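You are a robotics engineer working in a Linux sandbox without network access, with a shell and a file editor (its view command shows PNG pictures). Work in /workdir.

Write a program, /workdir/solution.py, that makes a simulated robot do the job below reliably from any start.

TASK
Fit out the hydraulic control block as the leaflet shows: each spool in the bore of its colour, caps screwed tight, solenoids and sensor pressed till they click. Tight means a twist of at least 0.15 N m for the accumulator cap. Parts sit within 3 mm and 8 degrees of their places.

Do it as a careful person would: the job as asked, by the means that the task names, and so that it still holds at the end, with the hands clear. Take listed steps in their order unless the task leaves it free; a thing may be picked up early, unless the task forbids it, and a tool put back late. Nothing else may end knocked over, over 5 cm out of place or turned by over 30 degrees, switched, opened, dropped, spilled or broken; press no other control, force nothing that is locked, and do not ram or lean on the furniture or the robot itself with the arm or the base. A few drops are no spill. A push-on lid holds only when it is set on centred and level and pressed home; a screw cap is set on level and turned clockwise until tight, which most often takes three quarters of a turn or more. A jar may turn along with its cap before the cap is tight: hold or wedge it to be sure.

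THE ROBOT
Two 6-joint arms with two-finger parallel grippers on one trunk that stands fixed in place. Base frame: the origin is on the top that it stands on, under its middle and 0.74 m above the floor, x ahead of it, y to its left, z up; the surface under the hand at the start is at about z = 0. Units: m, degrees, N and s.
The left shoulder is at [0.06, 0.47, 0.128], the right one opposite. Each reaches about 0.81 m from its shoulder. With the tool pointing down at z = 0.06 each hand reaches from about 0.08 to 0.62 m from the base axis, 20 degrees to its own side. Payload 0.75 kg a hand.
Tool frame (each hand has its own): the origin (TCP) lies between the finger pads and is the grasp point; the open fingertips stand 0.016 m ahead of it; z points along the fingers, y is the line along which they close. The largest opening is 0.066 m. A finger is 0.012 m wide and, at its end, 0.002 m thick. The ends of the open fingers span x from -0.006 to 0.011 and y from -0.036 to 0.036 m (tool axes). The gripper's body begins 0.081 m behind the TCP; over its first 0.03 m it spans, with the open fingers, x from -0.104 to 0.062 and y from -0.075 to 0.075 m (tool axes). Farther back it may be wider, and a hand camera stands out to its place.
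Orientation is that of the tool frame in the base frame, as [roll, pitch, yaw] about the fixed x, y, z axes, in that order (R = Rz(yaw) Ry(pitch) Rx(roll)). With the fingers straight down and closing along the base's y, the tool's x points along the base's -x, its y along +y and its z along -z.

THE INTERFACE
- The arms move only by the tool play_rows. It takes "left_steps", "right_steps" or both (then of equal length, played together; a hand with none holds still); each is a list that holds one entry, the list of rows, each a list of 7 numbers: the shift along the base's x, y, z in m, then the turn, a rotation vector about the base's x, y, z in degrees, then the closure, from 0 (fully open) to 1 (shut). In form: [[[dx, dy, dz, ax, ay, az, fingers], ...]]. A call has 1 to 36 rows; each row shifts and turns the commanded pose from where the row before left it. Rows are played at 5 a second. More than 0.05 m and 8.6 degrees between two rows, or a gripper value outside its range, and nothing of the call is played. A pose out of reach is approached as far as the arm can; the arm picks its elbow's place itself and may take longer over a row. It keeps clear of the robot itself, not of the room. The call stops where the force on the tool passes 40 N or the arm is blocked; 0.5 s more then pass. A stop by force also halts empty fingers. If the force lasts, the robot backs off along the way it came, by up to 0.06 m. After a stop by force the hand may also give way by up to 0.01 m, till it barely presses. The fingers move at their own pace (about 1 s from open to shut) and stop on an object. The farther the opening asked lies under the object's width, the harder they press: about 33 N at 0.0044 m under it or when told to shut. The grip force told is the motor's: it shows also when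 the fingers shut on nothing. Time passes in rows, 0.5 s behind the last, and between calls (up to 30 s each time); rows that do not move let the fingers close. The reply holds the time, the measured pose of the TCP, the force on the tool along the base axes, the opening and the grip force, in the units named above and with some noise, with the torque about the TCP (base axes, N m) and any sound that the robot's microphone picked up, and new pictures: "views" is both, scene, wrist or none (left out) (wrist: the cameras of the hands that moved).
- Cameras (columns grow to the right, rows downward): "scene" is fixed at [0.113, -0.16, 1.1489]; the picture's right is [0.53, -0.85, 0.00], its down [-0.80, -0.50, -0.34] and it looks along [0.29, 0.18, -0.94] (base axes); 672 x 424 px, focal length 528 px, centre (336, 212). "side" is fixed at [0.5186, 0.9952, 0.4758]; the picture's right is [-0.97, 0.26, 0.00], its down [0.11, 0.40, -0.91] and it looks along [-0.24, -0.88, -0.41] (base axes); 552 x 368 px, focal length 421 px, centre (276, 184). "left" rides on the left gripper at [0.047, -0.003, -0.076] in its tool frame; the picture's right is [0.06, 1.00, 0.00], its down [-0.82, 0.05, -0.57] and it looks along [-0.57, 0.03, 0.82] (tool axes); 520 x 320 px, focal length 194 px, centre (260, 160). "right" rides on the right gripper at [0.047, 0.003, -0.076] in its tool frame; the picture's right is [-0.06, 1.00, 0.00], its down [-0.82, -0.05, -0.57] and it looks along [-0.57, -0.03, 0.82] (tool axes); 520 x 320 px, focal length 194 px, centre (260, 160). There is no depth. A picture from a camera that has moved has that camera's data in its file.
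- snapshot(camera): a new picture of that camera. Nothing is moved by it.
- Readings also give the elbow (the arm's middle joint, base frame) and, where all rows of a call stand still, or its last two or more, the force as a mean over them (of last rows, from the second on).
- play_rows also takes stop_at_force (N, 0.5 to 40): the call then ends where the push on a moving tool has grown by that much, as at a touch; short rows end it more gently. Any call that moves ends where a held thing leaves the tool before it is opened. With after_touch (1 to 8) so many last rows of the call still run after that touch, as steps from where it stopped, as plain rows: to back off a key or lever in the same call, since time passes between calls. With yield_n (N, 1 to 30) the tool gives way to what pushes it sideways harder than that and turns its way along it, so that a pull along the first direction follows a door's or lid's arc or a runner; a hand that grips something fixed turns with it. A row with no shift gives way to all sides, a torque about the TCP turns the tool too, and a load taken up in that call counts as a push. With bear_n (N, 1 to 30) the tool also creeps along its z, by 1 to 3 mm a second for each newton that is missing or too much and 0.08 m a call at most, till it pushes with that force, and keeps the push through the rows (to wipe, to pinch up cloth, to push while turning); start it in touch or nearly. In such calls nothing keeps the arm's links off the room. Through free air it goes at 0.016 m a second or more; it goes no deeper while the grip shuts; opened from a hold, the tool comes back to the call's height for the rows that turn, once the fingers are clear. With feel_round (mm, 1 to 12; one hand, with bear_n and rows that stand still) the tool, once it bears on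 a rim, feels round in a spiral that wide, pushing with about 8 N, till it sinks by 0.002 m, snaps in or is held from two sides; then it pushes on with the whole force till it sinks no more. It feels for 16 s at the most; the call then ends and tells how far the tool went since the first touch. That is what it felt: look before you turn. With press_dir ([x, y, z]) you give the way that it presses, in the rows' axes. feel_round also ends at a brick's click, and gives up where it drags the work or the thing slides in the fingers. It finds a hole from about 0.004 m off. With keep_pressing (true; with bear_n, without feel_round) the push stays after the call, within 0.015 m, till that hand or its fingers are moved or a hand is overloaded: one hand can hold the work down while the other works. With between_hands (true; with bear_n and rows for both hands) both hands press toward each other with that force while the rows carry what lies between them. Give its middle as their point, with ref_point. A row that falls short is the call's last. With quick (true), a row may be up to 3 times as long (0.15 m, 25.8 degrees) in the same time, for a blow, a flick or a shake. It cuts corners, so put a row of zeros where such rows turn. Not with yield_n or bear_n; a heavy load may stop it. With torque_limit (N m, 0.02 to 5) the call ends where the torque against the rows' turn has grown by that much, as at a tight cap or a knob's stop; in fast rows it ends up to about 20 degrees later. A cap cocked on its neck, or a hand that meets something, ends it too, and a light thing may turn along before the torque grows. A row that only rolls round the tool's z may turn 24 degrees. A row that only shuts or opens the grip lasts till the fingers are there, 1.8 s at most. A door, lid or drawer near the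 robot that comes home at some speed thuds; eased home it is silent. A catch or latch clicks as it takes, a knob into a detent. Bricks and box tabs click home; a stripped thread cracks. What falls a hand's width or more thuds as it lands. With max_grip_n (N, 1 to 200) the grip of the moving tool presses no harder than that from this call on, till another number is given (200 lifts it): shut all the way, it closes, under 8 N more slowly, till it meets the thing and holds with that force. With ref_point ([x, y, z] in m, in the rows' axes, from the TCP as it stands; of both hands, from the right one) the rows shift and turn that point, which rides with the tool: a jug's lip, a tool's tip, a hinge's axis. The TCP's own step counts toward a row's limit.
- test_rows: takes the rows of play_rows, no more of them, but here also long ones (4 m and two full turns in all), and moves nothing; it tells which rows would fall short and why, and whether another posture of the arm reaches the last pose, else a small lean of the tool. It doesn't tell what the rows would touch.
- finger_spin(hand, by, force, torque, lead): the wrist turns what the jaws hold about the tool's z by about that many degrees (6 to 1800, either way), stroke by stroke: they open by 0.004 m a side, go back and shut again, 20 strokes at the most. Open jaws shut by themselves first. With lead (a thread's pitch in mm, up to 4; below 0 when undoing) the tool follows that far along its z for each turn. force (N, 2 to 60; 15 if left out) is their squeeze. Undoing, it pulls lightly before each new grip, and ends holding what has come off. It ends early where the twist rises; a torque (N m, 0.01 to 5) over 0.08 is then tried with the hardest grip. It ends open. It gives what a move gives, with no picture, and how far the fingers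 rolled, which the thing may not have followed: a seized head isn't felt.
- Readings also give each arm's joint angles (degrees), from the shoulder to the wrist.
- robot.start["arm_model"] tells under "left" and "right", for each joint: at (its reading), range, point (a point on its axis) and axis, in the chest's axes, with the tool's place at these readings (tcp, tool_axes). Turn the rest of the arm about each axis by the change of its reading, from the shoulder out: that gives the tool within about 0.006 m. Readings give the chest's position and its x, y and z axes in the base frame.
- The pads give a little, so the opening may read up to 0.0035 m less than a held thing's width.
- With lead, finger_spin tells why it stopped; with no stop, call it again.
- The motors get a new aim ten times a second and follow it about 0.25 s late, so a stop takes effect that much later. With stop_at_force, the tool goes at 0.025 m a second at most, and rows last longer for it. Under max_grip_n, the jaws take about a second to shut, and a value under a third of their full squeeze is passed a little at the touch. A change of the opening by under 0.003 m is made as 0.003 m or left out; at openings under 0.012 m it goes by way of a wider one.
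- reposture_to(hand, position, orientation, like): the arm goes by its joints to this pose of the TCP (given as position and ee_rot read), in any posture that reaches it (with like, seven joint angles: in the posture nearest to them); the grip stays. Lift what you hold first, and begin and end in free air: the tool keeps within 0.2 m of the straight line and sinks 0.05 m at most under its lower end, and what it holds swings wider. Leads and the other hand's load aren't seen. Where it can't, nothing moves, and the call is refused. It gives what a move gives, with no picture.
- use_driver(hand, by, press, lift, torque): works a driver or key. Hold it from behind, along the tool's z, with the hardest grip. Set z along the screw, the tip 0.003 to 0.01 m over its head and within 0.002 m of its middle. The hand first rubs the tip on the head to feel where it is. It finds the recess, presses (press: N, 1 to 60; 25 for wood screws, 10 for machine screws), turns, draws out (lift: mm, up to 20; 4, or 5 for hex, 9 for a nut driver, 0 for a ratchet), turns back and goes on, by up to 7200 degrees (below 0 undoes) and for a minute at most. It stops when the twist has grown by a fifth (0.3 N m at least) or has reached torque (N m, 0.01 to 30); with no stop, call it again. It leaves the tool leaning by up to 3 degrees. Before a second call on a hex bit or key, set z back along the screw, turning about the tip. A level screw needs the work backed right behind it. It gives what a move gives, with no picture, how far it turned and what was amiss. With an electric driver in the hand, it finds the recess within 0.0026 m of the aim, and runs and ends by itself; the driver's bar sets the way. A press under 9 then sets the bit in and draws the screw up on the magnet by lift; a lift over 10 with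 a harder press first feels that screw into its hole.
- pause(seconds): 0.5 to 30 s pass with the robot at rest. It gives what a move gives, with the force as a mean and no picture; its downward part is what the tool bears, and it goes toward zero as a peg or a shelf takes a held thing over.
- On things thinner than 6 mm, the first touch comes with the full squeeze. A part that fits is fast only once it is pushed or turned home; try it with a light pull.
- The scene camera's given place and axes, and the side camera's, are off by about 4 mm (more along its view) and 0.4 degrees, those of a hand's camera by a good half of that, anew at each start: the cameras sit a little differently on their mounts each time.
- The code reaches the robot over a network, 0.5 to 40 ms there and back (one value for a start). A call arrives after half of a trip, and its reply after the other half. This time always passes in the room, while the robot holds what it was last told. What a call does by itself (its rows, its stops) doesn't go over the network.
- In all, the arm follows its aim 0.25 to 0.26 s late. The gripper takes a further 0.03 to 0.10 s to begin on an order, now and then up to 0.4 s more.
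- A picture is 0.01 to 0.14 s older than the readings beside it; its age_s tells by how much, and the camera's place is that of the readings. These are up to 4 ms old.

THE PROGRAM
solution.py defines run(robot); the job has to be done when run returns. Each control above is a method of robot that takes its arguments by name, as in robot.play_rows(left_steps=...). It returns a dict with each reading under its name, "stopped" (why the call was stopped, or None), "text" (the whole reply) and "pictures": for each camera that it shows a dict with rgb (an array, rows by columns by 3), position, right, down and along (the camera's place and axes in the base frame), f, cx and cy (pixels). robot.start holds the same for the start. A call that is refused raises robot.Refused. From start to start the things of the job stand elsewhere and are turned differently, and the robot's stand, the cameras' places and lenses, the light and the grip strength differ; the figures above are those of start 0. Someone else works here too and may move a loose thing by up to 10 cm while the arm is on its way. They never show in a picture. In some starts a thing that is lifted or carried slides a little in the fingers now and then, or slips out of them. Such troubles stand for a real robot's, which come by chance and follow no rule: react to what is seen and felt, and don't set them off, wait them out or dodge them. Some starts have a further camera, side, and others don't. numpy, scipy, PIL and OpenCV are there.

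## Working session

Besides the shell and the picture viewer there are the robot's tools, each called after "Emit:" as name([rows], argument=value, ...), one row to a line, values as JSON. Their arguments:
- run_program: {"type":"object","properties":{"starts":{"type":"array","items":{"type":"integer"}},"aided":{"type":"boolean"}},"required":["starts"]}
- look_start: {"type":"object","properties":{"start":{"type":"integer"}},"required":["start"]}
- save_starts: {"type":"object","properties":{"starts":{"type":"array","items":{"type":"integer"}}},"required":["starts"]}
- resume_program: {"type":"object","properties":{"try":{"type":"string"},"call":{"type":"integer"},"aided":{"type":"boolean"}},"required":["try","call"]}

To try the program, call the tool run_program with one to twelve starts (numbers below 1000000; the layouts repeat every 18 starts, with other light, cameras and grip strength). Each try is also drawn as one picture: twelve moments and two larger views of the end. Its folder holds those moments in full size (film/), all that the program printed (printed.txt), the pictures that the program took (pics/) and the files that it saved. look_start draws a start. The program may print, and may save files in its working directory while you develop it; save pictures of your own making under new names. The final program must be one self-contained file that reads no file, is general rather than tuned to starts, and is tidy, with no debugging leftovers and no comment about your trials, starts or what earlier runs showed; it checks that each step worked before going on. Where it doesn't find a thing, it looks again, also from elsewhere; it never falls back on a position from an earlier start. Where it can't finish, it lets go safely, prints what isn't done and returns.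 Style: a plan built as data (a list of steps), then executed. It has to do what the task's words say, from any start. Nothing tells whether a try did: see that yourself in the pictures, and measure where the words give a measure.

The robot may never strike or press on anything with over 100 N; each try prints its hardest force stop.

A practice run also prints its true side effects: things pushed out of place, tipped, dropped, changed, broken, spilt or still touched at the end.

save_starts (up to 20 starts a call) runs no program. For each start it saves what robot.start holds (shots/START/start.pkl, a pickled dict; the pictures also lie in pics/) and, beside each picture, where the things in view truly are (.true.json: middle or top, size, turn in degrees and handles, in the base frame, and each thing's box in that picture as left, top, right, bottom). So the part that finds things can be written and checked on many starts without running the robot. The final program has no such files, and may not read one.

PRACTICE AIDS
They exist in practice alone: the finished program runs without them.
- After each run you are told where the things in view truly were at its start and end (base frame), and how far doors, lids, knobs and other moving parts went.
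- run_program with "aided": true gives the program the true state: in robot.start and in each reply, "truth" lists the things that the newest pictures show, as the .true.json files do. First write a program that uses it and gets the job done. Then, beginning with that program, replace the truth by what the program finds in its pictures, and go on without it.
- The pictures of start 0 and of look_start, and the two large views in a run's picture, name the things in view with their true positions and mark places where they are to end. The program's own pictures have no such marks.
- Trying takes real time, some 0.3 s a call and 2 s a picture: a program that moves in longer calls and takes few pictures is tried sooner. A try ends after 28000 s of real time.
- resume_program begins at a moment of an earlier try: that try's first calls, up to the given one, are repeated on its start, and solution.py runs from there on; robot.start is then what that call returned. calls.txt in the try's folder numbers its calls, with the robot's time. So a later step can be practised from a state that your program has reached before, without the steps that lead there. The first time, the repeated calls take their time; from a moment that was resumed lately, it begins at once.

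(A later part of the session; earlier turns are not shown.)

```bash
cd /workdir && cat src/k_job.py
```

```text
# ---------------------------------------------------------------- the job

ACCUMULATORS = ("left accumulator", "right accumulator")
# The leaflet's steps: what is done, with which part, at which bore.
PLAN = (
    *(("put in", "accumulator spring", bore) for bore in ACCUMULATORS),
    *(("put in", "piston", bore) for bore in ACCUMULATORS),
    *((action, "cap", bore) for bore in ACCUMULATORS for action in ("put in", "screw tight")),
    *(("put in", "valve spring", bore) for bore in COLOURS),
    *(("put in", f"{bore} spool", bore) for bore in COLOURS),
    *((action, "solenoid", bore) for bore in COLOURS for action in ("put in", "press home")),
    *((action, "strainer", "strainer") for action in ("put in", "push down")),
    *((action, "sensor", "sensor") for action in ("put in", "press home")))
CHAMFER = 1.5 * MM
# What fits a part by less than this share may be a shadow or a hole.
BELIEVED = 0.38
# How far round a place a close and a wide look reach.
CLOSE, WIDE = 0.035, 0.13
# Where a bore is felt for, along the fingers and across them.
SEARCH = np.array([(0, 0), (0, 0), (2, 0), (-2, 0), (0, 1.5), (0, -1.5), (4, 0), (-4, 0)]) * MM
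# The twist that a tight cap has to bear: the 0.15 N m asked for, the wrist's own friction and a reserve.
TIGHT = 0.21
STROKE = 150 * DEG
MOST_MISHAPS = 6


class Job:
    """Carries out the steps of a plan."""

    def __init__(self, robot, plan):
        self.cell, self.steps, self.tried, self.lost = Cell(robot), list(plan), [], None
        self.actions = {"put in": self.put_in, "screw tight": self.screw_tight, "press home": self.press_home,
                        "push down": self.push_down}

    def needed(self, kind):
        return sum(step[:2] == ("put in", kind.name) for step in self.steps)

    def candidates(self, kind):
        """The likeliest loose parts of a kind, no more than the plan still needs."""
        parts = [part for part, share in self.cell.loose.items() if part.kind == kind and share > BELIEVED]
        return sorted(parts, key=self.cell.loose.get, reverse=True)[:self.needed(kind)]

    def planner(self, kind, bore):
        return Planner(self.cell.arms, kind, self.cell.mouth(bore), self.cell.solids, self.tried)

    def choose(self, kind, bore):
        """The way to go on with a part of this kind, or with one in its way, that has just been seen from close by."""
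        seen, searches = [], 0
        for _ in range(12):
            planner, parts = self.planner(kind, bore), self.candidates(kind)
            unseen = [part for part in parts if part not in seen]
            move = (planner.plan([part for part in parts if ground_under(part.centre)])
                    or planner.plan([part for part in parts if part in seen]) or planner.plan(unseen))
            if move is None and unseen:
                seen += self.find_again(self.cell.nearest_arm(unseen[0].centre), unseen[0])
                continue
            move = move or self.clearing(parts, bore)
            P('  plan', move and (move.take.arm.hand, move.part.kind.name, (move.part.centre * 1e3).round(), lean_of(move.take.held), round(move.cost, 1), move.rest and move.rest.centre))  # dev
            if move is None:
                searches += 1
                if searches > 2:
                    break
                self.search(kind, searches * 10 * DEG)
                seen = []
            elif move.part in seen:
                return move
            else:
                seen += self.find_again(move.take.arm, move.part)
        raise Trouble(f"no {kind.name} was found that a hand can take")

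    def clearing(self, parts, bore):
        """The move that takes away the nearest thing that can be moved from beside one of these parts, or None."""
        others = [other for kind in KINDS.values() for other in self.candidates(kind)]
        pairs = [(np.linalg.norm(part.centre - other.centre), other) for part in parts for other in others if other is not part]
        for distance, other in sorted(pairs, key=lambda pair: pair[0]):
            planner = self.planner(other.kind, bore)
            move = distance < 0.07 and planner.by_rest(other, planner.options(other))
            if move:
                return move
        return None

    def search(self, kind, swing):
        """Surveys the bench anew, and then looks closely at the things that can't be what they seem."""
        cell = self.cell
        cell.survey(swing)
        if not self.candidates(kind):
            self.search_top(kind)
        known = [part for other in KINDS.values() for part in self.candidates(other)]
        for part in sorted(set(cell.loose) - set(known), key=cell.loose.get, reverse=True)[:8]:
            if not self.candidates(kind):
                cell.inspect(cell.nearest_arm(part.centre), part.centre, CLOSE, 2, kind)

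    def search_top(self, kind):
        middle = on_block(self.cell.block, UP * BLOCK_TOP)
        self.cell.inspect(self.cell.nearest_arm(middle), middle, 0.11, 4, kind)

    def look_for(self, lost):
        """Searches the block, the bench round the place where a part was lost and then all the bench, till it shows."""
        cell, kind, spot = self.cell, lost.kind, lost.centre * [1, 1, 0]
        searches = (lambda: block_solids(cell.block)[0].distance(spot) < 0.06 and self.search_top(kind),
                    lambda: cell.inspect(cell.nearest_arm(spot), spot + UP * 0.01, WIDE, 5, kind), lambda: cell.survey(0))
        for search in searches:
            if len(self.candidates(kind)) < self.needed(kind):
                search()

    def find_again(self, arm, part):
        """The parts that show where one was. If none of its kind does, all round there is searched."""
        cell = self.cell
        seen = cell.inspect(arm, part.centre, CLOSE, 2, part.kind)
        cell.loose.pop(part, None)
        if any(other.kind == part.kind and cell.loose[other] > BELIEVED for other in seen):
            return seen
        return [other for other in cell.inspect(arm, part.centre, WIDE, 5, part.kind) if part.meets(other)]

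    def pick(self, part, take):
        """Takes a loose part. Tells whether it was where it had been seen and is now in the hand."""
        cell, arm = self.cell, take.arm
        self.tried.append(take)
        arm.grip(take.gap)
        cell.travel(arm, take.posture(APPROACH))
        view = cell.labelled(arm.look(), ground_under(part.centre))
        if not still_there(part, view):
            P('  NOT THERE')  # dev
            return False
        exact = polish(part, cell.close_ups + [view], cell.trays)
        goal = take.position + (exact.centre - part.centre) * [1, 1, 0.5], take.axes
        arm.glide(take.over(APPROACH), goal)
        P('  grip: polish', (exact.centre - part.centre) * 1e3, 'miss', (arm.pose[0] - goal[0]) * 1e3)  # dev
        if 1.5 * MM < abs(arm.pose[0][2] - goal[0][2]) < 5 * MM:
            arm.swing(np.zeros(3), goal[0][2])
            P('   miss', (arm.pose[0] - goal[0]) * 1e3)  # dev
        held = exact.seen_from(*arm.pose)
        if arm.pose[0][2] - goal[0][2] < 3 * MM:
            arm.grip(0)
        if arm.holds(part.kind):
            del cell.loose[part]
            axis = held.axis * np.sign(held.axis @ take.held.axis)
            arm.load = Part(part.kind, held.centre * [1, 0, 1], unit(axis * [1, 0, 1]))
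        else:
            P('  NO HOLD', arm.gap)  # dev
            arm.grip(take.gap)
        arm.glide(goal, take.over(APPROACH))
        return arm.load is not None

    def line_up(self, arm, find_stance):
        """Carries the load over the place that `find_stance` has for it. Returns the stance there, or None."""
        for _ in range(3):
            stance = find_stance(arm.load)
            if stance is None:
                break
            self.cell.travel(arm, stance.posture(APPROACH))
            if not arm.holds(arm.load.kind):
                raise Trouble(f"the {arm.load.kind.name} has left the hand")
            arm.load, fit = measure_held(arm.load, arm.look(), arm.calibration.camera(np.zeros(3), np.eye(3)))
            P('  held', stance.held.centre * 1e3, lean_of(stance.held), '->', arm.load.centre * 1e3, lean_of(arm.load), 'fit %.0f' % fit, truth_in_hand(arm, arm.load))  # dev
            if np.linalg.norm(arm.load.rims() - stance.held.rims(), axis=1).max() < 2.5 * MM:
                return stance.corrected(arm.load)
        return None

    def set_down(self, arm, rest=None):
        """Lays the load on the bench, at the given place if that can be done."""
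        cell, kind = self.cell, arm.load.kind
        axes = [UP] * (not kind.lies) + [heading(a) for a in np.arange(0, 360, 30) * DEG]
        spots = resting_places(kind, cell.arms, cell.solids(), arm.pose[0] * [1, 1, 0])[:12]
        for rest in [rest] * (rest is not None) + [Part.resting(kind, *spot[:2], axis) for axis in axes for spot in spots]:
            stance = self.line_up(arm, lambda held: best_stance(arm, held, rest, cell.solids()))
            if stance is not None:
                arm.glide(stance.over(APPROACH), stance.over(-MM))
                arm.grip(stance.gap)
                arm.load, cell.loose[rest] = None, 1.0
                arm.glide(stance.over(-MM), stance.over(APPROACH))
                return
        raise Trouble(f"there is no place to lay the {kind.name} down")

    def fetch(self, kind, bore):
        """Takes a part, by way of a resting place where it must. Returns the arm that has it."""
        for _ in range(8):
            move = self.choose(kind, bore)
            if self.pick(move.part, move.take):
                if move.rest is None:
                    return move.take.arm
                self.set_down(move.take.arm, move.rest)
        raise Trouble(f"no {kind.name} could be taken")

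    def enter(self, stance, mouth, offset):
        """Lowers the foot of the load into a bore, aiming so far beside its middle. Tells whether it went in."""
        arm, foot, depth = stance.arm, stance.held.point(0), entry_depth(stance.held)
        q = arm.calibration.joints(stance.position + offset + UP * (depth - CHAMFER), stance.axes)
        arm.follow([arm.swung(q, foot, mouth[2] + 12 * MM)[0]])
        arm.centre(foot, mouth + offset - UP * CHAMFER)
        for goal in (5 * MM, depth) if depth > 7.5 * MM else (depth,):
            for push in (0, 2 * MM, 4 * MM):
                arm.swing(foot, mouth[2] - goal - push)
                P('   down %.1f' % (goal * 1e3), (arm.place(foot) - mouth) * 1e3)  # dev
                if arm.place(foot)[2] < mouth[2] - goal + 1.8 * MM:
                    break
            else:
                return depth < 2 * CHAMFER
        return True

    def let_go(self, stance):
        """Opens the hand on an entered part. One that should sink is felt for, and is held again if it has stuck."""
        arm, kind = stance.arm, stance.held.kind
        arm.grip(stance.gap)
        if kind.seat is None:
            arm.grip(0)
            if arm.holds(kind):
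                P('  STUCK', arm.gap)  # dev
                return
            P('  after', arm.gap) if arm.gap > 0.001 else 0  # dev
            arm.grip(stance.gap)
        arm.load = None

    def put_in(self, kind, bore):
        cell, mouth = self.cell, self.cell.mouth(bore)
        arm = self.fetch(kind, bore)
        for forth, aside in SEARCH:
            stance = self.line_up(arm, lambda held: entry_stance(arm, held, mouth, cell.solids()))
            if stance is None:
                break
            across = unit(stance.axes[:, 1] * [1, 1, 0])
            cell.link.heard = ""
            if self.enter(stance, mouth, forth * np.cross(across, UP) + aside * across):
                self.let_go(stance)
            arm.glide(arm.pose, stance.over(APPROACH))
            if arm.load is None:
                break
        if arm.load is None:
            view, seated = cell.labelled(arm.look(), BLOCK_TOP), Part.entered(kind, mouth, kind.seat or 0)
            P('  truth', truth_near(arm, mouth))  # dev
            if (still_there(seated, view) if kind.seat else clear_round(mouth, view)) or self.in_bore(kind, bore):
                cell.fitted.update({bore: seated} if kind.seat else {})
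                return
        raise Trouble(f"the {kind.name} didn't go into its bore")

    def in_bore(self, kind, bore):
        """Looks from several sides whether a part that no hand holds is in its bore. If not, it counts as loose or lost."""
        cell, mouth = self.cell, self.cell.mouth(bore)
        fitted = cell.fitted.pop(bore, None)
        found = cell.inspect(cell.nearest_arm(mouth), mouth + UP * 0.01, CLOSE, 2, kind)
        if kind.seat is None:
            return not found
        for part in found:
            offset = part.point(0) - mouth
            if part.axis[2] > np.cos(9 * DEG) and np.hypot(*offset[:2]) < 2.5 * MM and offset[2] < -MM:
                del cell.loose[part]
                cell.fitted.update({bore: fitted} if fitted else {})
                return True
        self.lost = Part.entered(kind, mouth, 0)
        return False

    def reach_fitted(self, bore, holds):
        """The best stance that has the part in a bore in one of these ways."""
        cell, part = self.cell, self.cell.fitted[bore]
        stance = cheapest(best_stance(arm, held, part, cell.solids(part)) for arm in cell.arms for held in holds)
        if stance is None:
            raise Trouble(f"no hand gets at the {part.kind.name}")
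        return stance

    def screw_tight(self, kind, bore):
        """Turns a cap in strokes of the wrist. Each begins by trying whether the cap already bears the twist."""
        stance = self.reach_fitted(bore, [Part(kind, (PAD[2] + kind.seat + 5 * MM - kind.length / 2) * UP, -UP)])
        arm = stance.arm
        low, raised, high = (arm.rolled(stance.posture(height), -STROKE) for height in (0, 6 * MM, APPROACH))
        arm.grip(stance.gap)
        self.cell.travel(arm, high)
        for _ in range(9):
            arm.glide(arm.pose, arm.calibration.tool(low))
            arm.grip(0)
            P('  stroke', (arm.pose[0] - stance.position) * 1e3, arm.gap)  # dev
            if not arm.holds(kind):
                raise Trouble("the cap isn't where the fingers shut")
            start, twists = arm.joints, []
            for angle in (3, 6, 9, 12):
                arm.follow([arm.rolled(start, angle * DEG - STROKE)])
                twists.append(arm.twist)
                if twists[-1] < 0.1 and len(twists) > 1:
                    break
            P('    twist', np.array(twists)) if max(twists) > 0.08 else 0  # dev
            if sorted(twists)[-2] > TIGHT:
                arm.grip(stance.gap)
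                arm.glide(arm.pose, (stance.over(APPROACH)[0], arm.pose[1]))
                P('  truth', truth_near(arm, self.cell.mouth(bore)))  # dev
                return
            arm.play(arm.rows(arm.leading(ramp(arm.joints, arm.rolled(start, STROKE), 5 * DEG))), torque_limit=0.2)
            P('    rolled to %.0f' % (arm.joints[5] * arm.kinematics.signs[5] / DEG), (arm.pose[0] - stance.position) * 1e3, arm.gap)  # dev
            arm.grip(stance.gap)
            arm.follow(ramp(arm.joints, raised, 7.5 * DEG))
        raise Trouble("the cap doesn't get tight")

    def press(self, kind, bore, forces, done):
        """Presses on a part with the shut fingertips, harder and harder, till `done` says so of their height over its seat."""
        top = self.cell.fitted[bore].point(kind.length)
        stance = self.reach_fitted(bore, [in_hand(replace(kind, grip=kind.length), lean) for lean in LEANS[:7]])
        arm, tip = stance.arm, PAD - [np.clip(30 * stance.axes[2, 0], -4.5, 4.5) * MM, 0, 0]
        self.cell.travel(arm, arm.swung(stance.posture(0), tip, top[2] + APPROACH)[0])
        arm.grip(0)
        arm.swing(tip, top[2] + 15 * MM)
        arm.centre(tip, top)
        touch = arm.swung(arm.joints, tip, top[2])[0]
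        for force in forces:
            arm.press(touch, tip, force)
            height = arm.place(tip)[2] - top[2]
            P('  press', force, arm.hand, lean_of(stance.held), (arm.place(tip) - top) * 1e3, arm.read('ft_force'))  # dev
            if done(height) or height < -6 * MM:
                break
        arm.glide(arm.pose, stance.over(APPROACH))
        if not done(height):
            raise Trouble(f"the {kind.name} didn't go home")

    def press_home(self, kind, bore):
        self.press(kind, bore, (10, 15, 20, 26, 33), lambda height: "snap" in self.cell.link.heard)

    def push_down(self, kind, bore):
        self.press(kind, bore, (8, 12, 16), lambda height: abs(height) < 2.5 * MM)

    def free_hands(self):
        """Lifts the hands clear and lays down what they hold."""
        for arm in sorted(self.cell.arms, key=lambda arm: arm.load is None):
            if arm.load and not arm.holds(arm.load.kind):
                self.lost, arm.load = arm.load.moved(*arm.pose), None
                P('  lost at', self.lost.centre * 1e3)  # dev
            if arm.load is None and arm.closure == 1:
                arm.grip(min(arm.gap + 10 * MM, OPENING))
            if arm.command is None or arm.pose[0][2] < 0.14:
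                arm.back_off(UP * APPROACH)
            if arm.load:
                self.set_down(arm)

    def recover(self):
        """After a mishap: frees the hands, goes back a step if the part has left its bore, and looks for what is lost."""
        self.free_hands()
        action, name, bore = self.steps[0]
        if action != "put in" and not self.in_bore(KINDS[name], bore):
            self.steps.insert(0, ("put in", name, bore))
        if self.lost:
            self.look_for(self.lost)
            self.lost = None

    def work(self):
        """Carries out the steps in their order, each until it has worked."""
        mishaps, fewest = 0, len(self.steps)
        while self.steps:
            try:
                checkpoint(self)  # dev
                action, name, bore = self.steps[0]
                self.actions[action](KINDS[name], bore)
                del self.steps[0]
            except Trouble as trouble:
                P('TROUBLE', trouble)  # dev
                mishaps = self.overcome(trouble, mishaps)
            if len(self.steps) < fewest:
                mishaps, fewest, self.tried = 0, len(self.steps), []

    def overcome(self, trouble, mishaps):
        """Recovers from a trouble, and from any that the recovery meets. Returns the count of the step's mishaps."""
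        while mishaps < MOST_MISHAPS:
            mishaps += 1
            try:
                self.recover()
                return mishaps
            except Trouble as further:
                P('TROUBLE in recovery', further)  # dev
                trouble = further
        raise trouble

    def finish(self):
        for arm in self.cell.arms:
            self.cell.park(arm)


def run(robot):
    job = Job(robot, PLAN)
    for stage in ((job.cell.prepare, job.work), (job.free_hands, job.finish)):
        try:
            for task in stage:
                task()
        except Trouble as trouble:
            print(f"Stopped, because {trouble}.")
    for action, name, bore in job.steps:
        print(f"Not done: {action}, {name}, {bore} bore.")
```

```bash
cd /workdir && cat src/a_geom.py src/b_block.py src/c_calib.py src/c_space.py
```

```text
"""Fits out the hydraulic control block in the order of its leaflet."""
import time  # dev
from dataclasses import dataclass, replace
from functools import cached_property
from itertools import product

import cv2
import numpy as np
from scipy.optimize import least_squares
from scipy.spatial.transform import Rotation

MM = 1e-3
DEG = np.pi / 180
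UP = np.array([0.0, 0.0, 1.0])
HANDS = ("left", "right")


# ---------------------------------------------------------------- geometry

def rot_y(angle):
    c, s = np.cos(angle), np.sin(angle)
    return np.array([[c, 0, s], [0, 1, 0], [-s, 0, c]])


def rot_z(angle):
    c, s = np.cos(angle), np.sin(angle)
    return np.array([[c, -s, 0], [s, c, 0], [0, 0, 1]])


def from_rotvec(vector):
    return cv2.Rodrigues(np.asarray(vector, float))[0]


def to_rotvec(matrix):
    return Rotation.from_matrix(matrix).as_rotvec()


def unit(vector):
    return np.asarray(vector, float) / np.linalg.norm(vector)


def heading(angle):
    return np.array([np.cos(angle), np.sin(angle), 0.0])


def tool_axes(azimuth, tilt=0.0):
    """Fingers down, the hand camera facing `azimuth`, the fingertips swung that way by `tilt`."""
    return rot_z(azimuth) @ rot_y(-tilt) @ np.diag([-1.0, 1.0, -1.0])


class Kinematics:
    """A six-joint arm with a spherical wrist, measured from the robot's own arm model."""

    def __init__(self, model, chest):
        used = [0, 1, 3, 4, 5, 6]
        points, axes = np.array(model["point"])[used], np.array(model["axis"])[used]
        self.shoulder = points[1] + np.round(chest, 3)
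        side = np.sign(axes[0, 2])
        self.signs = np.array([side, 1, 1, side, 1, side])
        self.upper = np.linalg.norm(points[2] - points[1])
        self.fore = np.linalg.norm(points[4] - points[2])
        self.tool = np.linalg.norm(np.array(model["tcp"]) - points[4])
        self.crank = np.arccos((points[2] - points[1])[2] / self.upper)
        lean = np.sign((points[2] - points[1]) @ heading(np.radians(model["at"][0]) * side))
        self.crank = lean * self.crank - np.radians(model["at"][1])

    def chain(self, q):
        """Elbow, wrist and TCP positions and the tool's axes."""
        q = q * self.signs
        waist = rot_z(q[0])
        elbow = self.shoulder + (waist @ rot_y(q[1] + self.crank))[:, 2] * self.upper
        forearm = waist @ rot_y(q[1] + q[2])
        wrist = elbow + forearm[:, 2] * self.fore
        axes = forearm @ rot_z(q[3]) @ rot_y(q[4]) @ rot_z(q[5])
        return elbow, wrist, wrist + axes[:, 2] * self.tool, axes

    def forward(self, q):
        return self.chain(q)[2:]

    def inverse(self, position, axes):
        """The elbow-up joint angles for a pose, or None if it is too far."""
        w = position - self.tool * axes[:, 2] - self.shoulder
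        radius, a, b = np.hypot(w[0], w[1]), self.upper, self.fore
        cosine = (w @ w - a * a - b * b) / (2 * a * b)
        if abs(cosine) > 1:
            return None
        bend = np.arccos(cosine)
        q0 = np.arctan2(w[1], w[0])
        q1 = np.arctan2(radius, w[2]) - np.arctan2(b * np.sin(bend), a + b * cosine) - self.crank
        q2 = bend + self.crank
        m = (rot_z(q0) @ rot_y(q1 + q2)).T @ axes
        wrist = np.arctan2(m[1, 2], m[0, 2]), np.arccos(np.clip(m[2, 2], -1, 1)), np.arctan2(m[2, 1], -m[2, 0])
        return np.array([q0, q1, q2, *wrist]) * self.signs


@dataclass(eq=False)
class View:
    """A picture with its camera's place; the columns of `axes` are right, down and along."""
    rgb: np.ndarray
    position: np.ndarray
    axes: np.ndarray
    f: float
    centre: np.ndarray
    hand: str = None
    joints: np.ndarray = None
    gap: float = None
    free: np.ndarray = None
    labels: np.ndarray = None

    @classmethod
    def of(cls, picture):
        axes = Rotation.from_matrix(np.array([picture[k] for k in ("right", "down", "along")]).T).as_matrix()
        return cls(np.asarray(picture["rgb"]), np.array(picture["position"], float), axes, picture["f"],
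                   np.array([picture["cx"], picture["cy"]]) - 0.5)

    def project(self, points):
        local = (np.asarray(points) - self.position) @ self.axes
        depth = local[..., 2:]
        return np.where(depth > 0.01, self.f * local[..., :2] / np.maximum(depth, 0.01) + self.centre, -1e4)

    def rays(self, pixels):
        flat = (np.asarray(pixels, float) - self.centre) / self.f
        return np.concatenate([flat, np.ones_like(flat[..., :1])], -1) @ self.axes.T

    def on_plane(self, pixels, height):
        rays = self.rays(pixels)
        return self.position + rays * ((height - self.position[2]) / np.minimum(rays[..., 2:], -1e-6))

    def sees(self, pixels):
        """Which pixels lie in the picture and are not hidden by the fingers."""
        free = np.ones(self.rgb.shape[:2], np.uint8) if self.free is None else self.free.astype(np.uint8)
        return sample(free, pixels, cv2.INTER_NEAREST, cv2.BORDER_CONSTANT) > 0


def clearance(mask):
    """How many pixels away from each pixel the nearest one of the mask is."""
    return cv2.distanceTransform(np.uint8(mask == 0), cv2.DIST_L2, 5)


def sample(image, pixels, how=cv2.INTER_LINEAR, border=cv2.BORDER_REPLICATE):
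    """The image's values at an array of (column, row) positions."""
    grid = np.asarray(pixels, np.float32)
    flat = grid.reshape(-1, grid.shape[-2], 2) if grid.ndim > 2 else grid.reshape(1, -1, 2)
    return cv2.remap(image, flat, None, how, borderMode=border).reshape(grid.shape[:-1] + image.shape[2:])


# ---------------------------------------------------------------- the block

BLOCK_TOP = 76 * MM
BLOCK_HALF = np.array([55, 105]) * MM
RING_RADIUS = 17 * MM
COLOURS = ("red", "green", "blue", "gold")
# Each bore's place on the top and the radius of its mouth, in mm.
LAYOUT = {"red": (27.5, 75, 9.5), "green": (27.5, 25, 9.5), "blue": (27.5, -25, 9.5), "gold": (27.5, -75, 9.5),
          "left accumulator": (-27.5, 75, 13.5), "strainer": (-27.5, 25, 11.5), "sensor": (-27.5, -25, 6.5),
          "right accumulator": (-27.5, -75, 13.5)}
BORES = {name: np.array([x * MM, y * MM, BLOCK_TOP]) for name, (x, y, _) in LAYOUT.items()}


def on_block(block, local):
    """Base coordinates of points given in the frame of a block that stands at (x, y, yaw)."""
    return np.asarray(local) @ rot_z(block[2]).T + [block[0], block[1], 0]


def ground_under(point):
    return BLOCK_TOP if point[2] > 0.8 * BLOCK_TOP else 0.0


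def ring_tints(rgb):
    """How strongly each pixel shows the red, green, blue and gold of the rings."""
    r, g, b = np.moveaxis(rgb.astype(np.float32), -1, 0)
    tints = [r - np.maximum(g, b) - 0.7 * np.abs(g - b), g - np.maximum(r, b), b - np.maximum(r, g),
             np.minimum(r, g) - b - 0.7 * np.abs(r - g)]
    return [np.clip((t - 12) / 25, 0, 1) for t in tints]


def ring_scores(view, xs, ys):
    """For each colour, how well a ring centred on each grid point fits the picture."""
    step = xs[1] - xs[0]
    grid = np.stack([*np.meshgrid(xs, ys, indexing="ij"), np.full((len(xs), len(ys)), BLOCK_TOP)], -1)
    pixels = view.project(grid)
    seen = view.sees(pixels)
    span = np.arange(-26 * MM, 26.1 * MM, step)
    radius = np.hypot(*np.meshgrid(span, span))
    band = (np.abs(radius - RING_RADIUS) < 2.6 * MM).astype(np.float32)
    rest = ((radius < 12 * MM) | ((radius > 22 * MM) & (radius < 26 * MM))).astype(np.float32)
    kernel = band / band.sum() - 1.5 * rest / rest.sum()
    return [cv2.filter2D(sample(t, pixels) * seen, -1, kernel) for t in ring_tints(view.rgb)]


def find_block(view):
    """The block's (x, y, yaw) from its row of coloured rings, or None if they don't show."""
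    step = 2 * MM
    xs, ys = np.arange(0.1, 0.7, step), np.arange(-0.4, 0.4, step)
    scores = [np.clip(cv2.dilate(s, np.ones((3, 3))), 0, 0.4) for s in ring_scores(view, xs, ys)]
    best = (0, None)
    for yaw in np.arange(-180, 180, 2) * DEG:
        shifts = [on_block((0, 0, yaw), BORES[c])[:2] / step for c in COLOURS]
        stack = np.array([cv2.warpAffine(s, np.float32([[1, 0, -dy], [0, 1, -dx]]), s.shape[::-1])
                          for s, (dx, dy) in zip(scores, shifts)])
        total = np.sqrt(stack).sum(0)
        i, j = np.unravel_index(total.argmax(), total.shape)
        if total[i, j] > best[0] and (stack[:, i, j] > 0.08).sum() >= 3:
            best = (total[i, j], np.array([xs[i], ys[j], yaw]))
    return best[1]


def ring_centres(view, block):
    """(block point, pixel) for the middle of each ring that shows near where it is expected."""
    step = 1.5 * MM
    xs, ys = (np.arange(-0.15, 0.15, step) + c for c in block[:2])
    found = []
    for colour, score in zip(COLOURS, ring_scores(view, xs, ys)):
        x, y, _ = on_block(block, BORES[colour])
        score = score * (np.hypot(*np.meshgrid(xs - x, ys - y, indexing="ij")) < 0.05)
        i, j = np.unravel_index(score.argmax(), score.shape)
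        if score[i, j] > 0.22:
            found.append((BORES[colour], view.project([xs[i], ys[j], BLOCK_TOP])))
    return found


def block_edges(view, block, reach):
    """Points of the rings and of the top's outline with the pixels where they show.

    Each is looked for across its line, up to `reach` from where it is expected.
    Returns block points, pixels, the lines' normals in the picture and weights."""
    angles = np.arange(0, 360, 9) * DEG
    radial = np.stack([np.cos(angles), np.sin(angles), 0 * angles], -1)
    points = [BORES[c] + RING_RADIUS * radial for c in COLOURS]
    normals = [radial] * 4
    for axis in (0, 1):
        along = np.arange(-BLOCK_HALF[1 - axis] + 0.01, BLOCK_HALF[1 - axis] - 0.009, 0.005)
        for sign in (-1, 1):
            side = np.full((len(along), 3), BLOCK_TOP)
            side[:, axis], side[:, 1 - axis] = sign * BLOCK_HALF[axis], along
            points.append(side)
            normals.append(np.tile(sign * np.eye(3)[axis], (len(along), 1)))
    points, normals = np.vstack(points), np.vstack(normals)
    step, half = 0.2 * MM, 16
    offsets = np.arange(-round(reach / step) - half, round(reach / step) + half + 1) * step
    pixels = view.project(on_block(block, points[:, None] + offsets[:, None] * normals[:, None]))
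    seen = view.sees(pixels).all(1)
    rgb = sample(view.rgb.astype(np.float32), pixels)
    tints = ring_tints(rgb)
    span = np.arange(-half, half + 1) * step
    ridge = np.exp(-0.5 * (span / (1.5 * MM)) ** 2) * (1 - (span / (1.5 * MM)) ** 2)
    ridge -= ridge.mean()
    edge = -span * np.exp(-0.5 * (span / (0.7 * MM)) ** 2)
    kept = []
    for i in np.flatnonzero(seen):
        ring = i // len(angles)
        kernel = -ridge if ring < 4 else edge
        response = np.correlate(rgb[i].min(1), kernel / np.abs(kernel).sum() * 2)
        k = response.argmax()
        if not 0 < k < len(response) - 1 or response[k] < 20:
            continue
        if ring < 4 and tints[ring][i, k + half] < 0.3:
            continue
        a, b, c = response[k - 1:k + 2]
        offset = offsets[k + half] + step * 0.5 * (a - c) / (a - 2 * b + c)
        spot = points[i] + offset * normals[i]
        here, beside = view.project(on_block(block, [spot, spot + MM * np.cross(UP, normals[i])]))
        tangent = unit(beside - here)
        kept.append([*points[i], *here, tangent[1], -tangent[0], 1.0 if ring < 4 else 0.4])
    kept = np.array(kept).reshape(-1, 8)
    return kept[:, :3], kept[:, 3:5], kept[:, 5:7], kept[:, 7]


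# ---------------------------------------------------------------- calibration

class Calibration:
    """Where an arm and its camera truly are.

    The errors are the joints' offsets, the shift and turn of the camera's mount, and the shift and tilt of the arm's foot."""
    SPREAD = np.array([2.5 * DEG] * 6 + [2.5 * MM] * 3 + [0.25 * DEG] * 3 + [3 * MM, 3 * MM, 1.2 * MM] + [0.35 * DEG] * 2)

    def __init__(self, kinematics, tool_pose, view):
        position, axes = tool_pose
        self.kinematics = kinematics
        self.mount = axes.T @ (view.position - position), axes.T @ view.axes
        self.set(np.zeros(len(self.SPREAD)))

    def set(self, errors):
        self.errors = errors
        self.tilt = from_rotvec([*errors[15:], 0])
        self.shift = errors[12:15] + self.kinematics.shoulder - self.tilt @ self.kinematics.shoulder

    def chain(self, joints):
        """The true elbow, wrist and TCP positions and the tool's axes at these joint readings."""
        *points, axes = self.kinematics.chain(joints + self.errors[:6])
        return *(np.array(points) @ self.tilt.T + self.shift), self.tilt @ axes

    def tool(self, joints):
        return self.chain(joints)[2:]

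    def joints(self, position, axes):
        """The joint readings that put the tool at a true pose, or None."""
        q = self.kinematics.inverse((position - self.shift) @ self.tilt, self.tilt.T @ axes)
        return None if q is None else q - self.errors[:6]

    def camera(self, position, axes):
        return (position + axes @ (self.mount[0] + self.errors[6:9]),
                axes @ self.mount[1] @ from_rotvec(self.errors[9:12]))

    def locate(self, view):
        view.position, view.axes = self.camera(*self.tool(view.joints))
        return view

    def prepare(self, view, margin=2.5):
        """Gives a hand camera's view its true place and masks the fingers, with a margin in pixels."""
        view.free = finger_mask(view, *self.camera(np.zeros(3), np.eye(3)), margin)
        return self.locate(view)


@dataclass
class Fix:
    """A camera's pose in the block's frame as one picture shows it; `root` weighs a miss of that pose."""
    view: View
    position: np.ndarray
    axes: np.ndarray
    root: np.ndarray
    points: int


def resect(view, block, points, pixels, normals, weights, noise):
    """Fits the camera's pose to block points that show at the given pixels, across the given normals."""
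    back = rot_z(-block[2])
    position, axes = back @ (view.position - [block[0], block[1], 0]), back @ view.axes
    loose = np.diag([1 / 0.05 ** 2] * 3 + [1 / 0.2 ** 2] * 3)
    for width in (30, 10, 4, 2, 2, 2):
        arms = points - position
        local = arms @ axes
        flat = local[:, :2] / local[:, 2:]
        miss = ((view.f * flat + view.centre - pixels) * normals).sum(1)
        slope = np.c_[normals, -(normals * flat).sum(1)] * view.f / local[:, 2:] @ axes.T
        jacobian = np.c_[-slope, np.cross(slope, arms)]
        trust = (weights / noise) ** 2 / (1 + (miss / noise / width) ** 2)
        information = jacobian.T * trust @ jacobian + loose
        step = -np.linalg.solve(information, jacobian.T @ (trust * miss))
        position, axes = position + step[:3], from_rotvec(step[3:]) @ axes
    reading = np.diag([(0.2 * MM) ** 2] * 3 + [(0.05 * DEG) ** 2] * 3)
    root = np.linalg.cholesky(np.linalg.inv(np.linalg.inv(information) + reading)).T
    return Fix(view, position, axes, root, int((np.abs(miss) < 2 * noise).sum()))


def rough_fix(view, block):
    found = ring_centres(view, block)
    if len(found) < 3:
        return None
    points, pixels = (np.repeat(column, 2, axis=0) for column in zip(*found))
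    return resect(view, block, points, pixels, np.tile(np.eye(2), (len(found), 1)), 1.0, 1.5)


def fine_fix(view, block, reach=2.5 * MM):
    edges = block_edges(view, block, reach)
    return resect(view, block, *edges, 0.3) if len(edges[0]) >= 30 else None


def adjust(calibrations, block, fixes):
    """Fits both arms' errors and the block's pose to the fixes. Returns that pose and each fix's miss."""
    spread = np.r_[Calibration.SPREAD, Calibration.SPREAD, 0.02, 0.02, 5 * DEG]

    def unpack(x):
        for hand, errors in zip(HANDS, np.split((x * spread)[:-3], 2)):
            calibrations[hand].set(errors)
        return block + (x * spread)[-3:]

    def misses(x):
        *middle, yaw = unpack(x)
        back, rows = rot_z(-yaw), []
        for fix in fixes:
            view = calibrations[fix.view.hand].locate(fix.view)
            turn = cv2.Rodrigues(back @ view.axes @ fix.axes.T)[0].ravel()
            rows.append(fix.root @ np.r_[back @ (view.position - [*middle, 0]) - fix.position, turn])
        return np.array(rows)

    x = np.r_[calibrations["left"].errors, calibrations["right"].errors, 0, 0, 0] / spread
    for width in (1000, 10, 4):
        trust = 1 / np.sqrt(1 + (misses(x) ** 2).sum(1, keepdims=True) / width ** 2)
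        x = least_squares(lambda y: np.r_[(misses(y) * trust).ravel(), y], x, max_nfev=4).x
    return unpack(x), np.linalg.norm(misses(x), axis=1)


def calibrate(calibrations, block, views):
    """Calibrates the arms on pictures of the block. Returns its pose, the fixes and their misses."""
    for measure, margin in ((rough_fix, 6), (rough_fix, 6), (lambda v, b: fine_fix(v, b, 4 * MM), 10), (fine_fix, 5)):
        fixes = [measure(calibrations[view.hand].prepare(view, margin), block) for view in views]
        fixes = [fix for fix in fixes if fix is not None]
        if not fixes:
            return block, [], np.zeros(0)
        block, misses = adjust(calibrations, block, fixes)
    return block, fixes, misses


# ---------------------------------------------------------------- room and hand

@dataclass
class Solid:
    """A box whose edges along its z are rounded; rounded all the way it is a cylinder."""
    centre: np.ndarray
    axes: np.ndarray
    half: np.ndarray
    rounding: float = 0.0

    @classmethod
    def standing(cls, x, y, yaw, half, height, rounding=0.0):
        return cls(np.array([x, y, height / 2]), rot_z(yaw), np.array([*half, height / 2]), rounding)

    def distance(self, points):
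        local = np.abs((points - self.centre) @ self.axes) - self.half
        x, y, z = local[..., 0] + self.rounding, local[..., 1] + self.rounding, local[..., 2]
        side = np.hypot(np.maximum(x, 0), np.maximum(y, 0)) + np.minimum(np.maximum(x, y), 0) - self.rounding
        return np.hypot(np.maximum(side, 0), np.maximum(z, 0)) + np.minimum(np.maximum(side, z), 0)

    def lattice(self, step):
        """Points all over the box."""
        spans = [np.linspace(-h, h, int(np.ceil(2 * h / step)) + 1) for h in self.half]
        local = np.stack(np.meshgrid(*spans), -1).reshape(-1, 3)
        return local[(np.abs(local) > self.half - 1e-9).any(1)] @ self.axes.T + self.centre


# Whatever lies on the bench is lower than this.
CLUTTER = Solid.standing(0.4, 0, 0, (1, 1), 55 * MM)


def tool_box(low, high):
    low, high = np.array(low) * MM, np.array(high) * MM
    return Solid((low + high) / 2, np.eye(3), (high - low) / 2).lattice(13 * MM)


# A finger's sections in the tool frame: z, its two ends in x, its inner and outer face beyond half the opening.
FINGER = np.array([[16, -3, 9, 0, 2.5], [8, -6, 10, 1, 4.5], [0, -9, 12, 2, 7], [-10, -14, 14, 3, 11],
                   [-20, -19, 18, 4, 15], [-32, -24, 22, 6, 20], [-45, -29, 27, 7, 25], [-60, -26, 26, 7, 25]]) * MM
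HAND_BODY = np.vstack([tool_box((-25, -75, -100), (25, 75, -72)), tool_box((-40, -25, -130), (30, 25, -100)),
                       tool_box((40, -12, -90), (63, 12, -66)), tool_box((-112, -23, -130), (-55, 23, -91))])
PAD = np.array([3, 0, 16]) * MM


def finger_points(gap, side):
    return np.array([[x, side * (gap / 2 + y), z] for z, back, front, inner, outer in FINGER
                     for x in np.linspace(back, front, 2 + int((front - back) / 0.008)) for y in (inner, outer)])


def hand_shape(gap, load=None):
    """Points of the hand and of a part that it holds, in the tool frame, and how much room each needs around it."""
    fingers = np.vstack([finger_points(gap, side) for side in (-1, 1)])
    carried = np.zeros((0, 3)) if load is None else load.rims()
    needs = np.r_[(PAD[2] - fingers[:, 2]) * 0.03, np.full(len(HAND_BODY), 5 * MM), np.zeros(len(carried))]
    return np.vstack([fingers, HAND_BODY, carried]), needs


def room_for(points, needs, solids, enough=0.04):
    """The least room left between the points and the solids or the bench, up to `enough`."""
    middle = (points.min(0) + points.max(0)) / 2
    reach = np.linalg.norm(points - middle, axis=1).max() + needs.max()
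    least = min(enough, (points[:, 2] - needs).min())
    for solid in solids:
        if solid.distance(middle) < reach + least:
            least = min(least, (solid.distance(points) - needs).min())
    return least


def finger_mask(view, offset, axes, margin):
    """The pixels that the fingers leave free for a camera at this place in the tool frame."""
    own = View(view.rgb, offset, axes, view.f, view.centre)
    mask = np.zeros(view.rgb.shape[:2], np.uint8)
    for side in (-1, 1):
        points = finger_points(view.gap, side)
        for z0, z1 in zip(FINGER[:-1, 0], FINGER[1:, 0]):
            piece = own.project(points[(points[:, 2] <= z0) & (points[:, 2] >= z1)])
            cv2.fillConvexPoly(mask, cv2.convexHull(piece.round().astype(np.int32)), 1)
        foot = own.project(points[points[:, 2] <= -45 * MM])
        foot = np.vstack([foot, foot + [0, 400], foot + [side * 400, 200]])
        cv2.fillConvexPoly(mask, cv2.convexHull(foot.round().astype(np.int32)), 1)
    return clearance(mask) > margin


def covered(view, solids):
    """The pixels in which one of the solids stands."""
    mask = np.zeros(view.rgb.shape[:2], np.uint8)
    for solid in solids:
        pixels = view.project(solid.lattice(max(solid.half.max() / 4, 0.01)))
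        pixels = pixels[pixels[:, 0] > -9999]
        if len(pixels) > 2:
            cv2.fillConvexPoly(mask, cv2.convexHull(pixels.round().astype(np.int32)), 1)
    return mask > 0


def blocked(starts, ends, solids):
    """Which of the straight lines between these points run through one of the solids."""
    points = np.linspace(starts, ends, 24)
    return np.min([solid.distance(points) for solid in solids], 0).min(0) < 0
```

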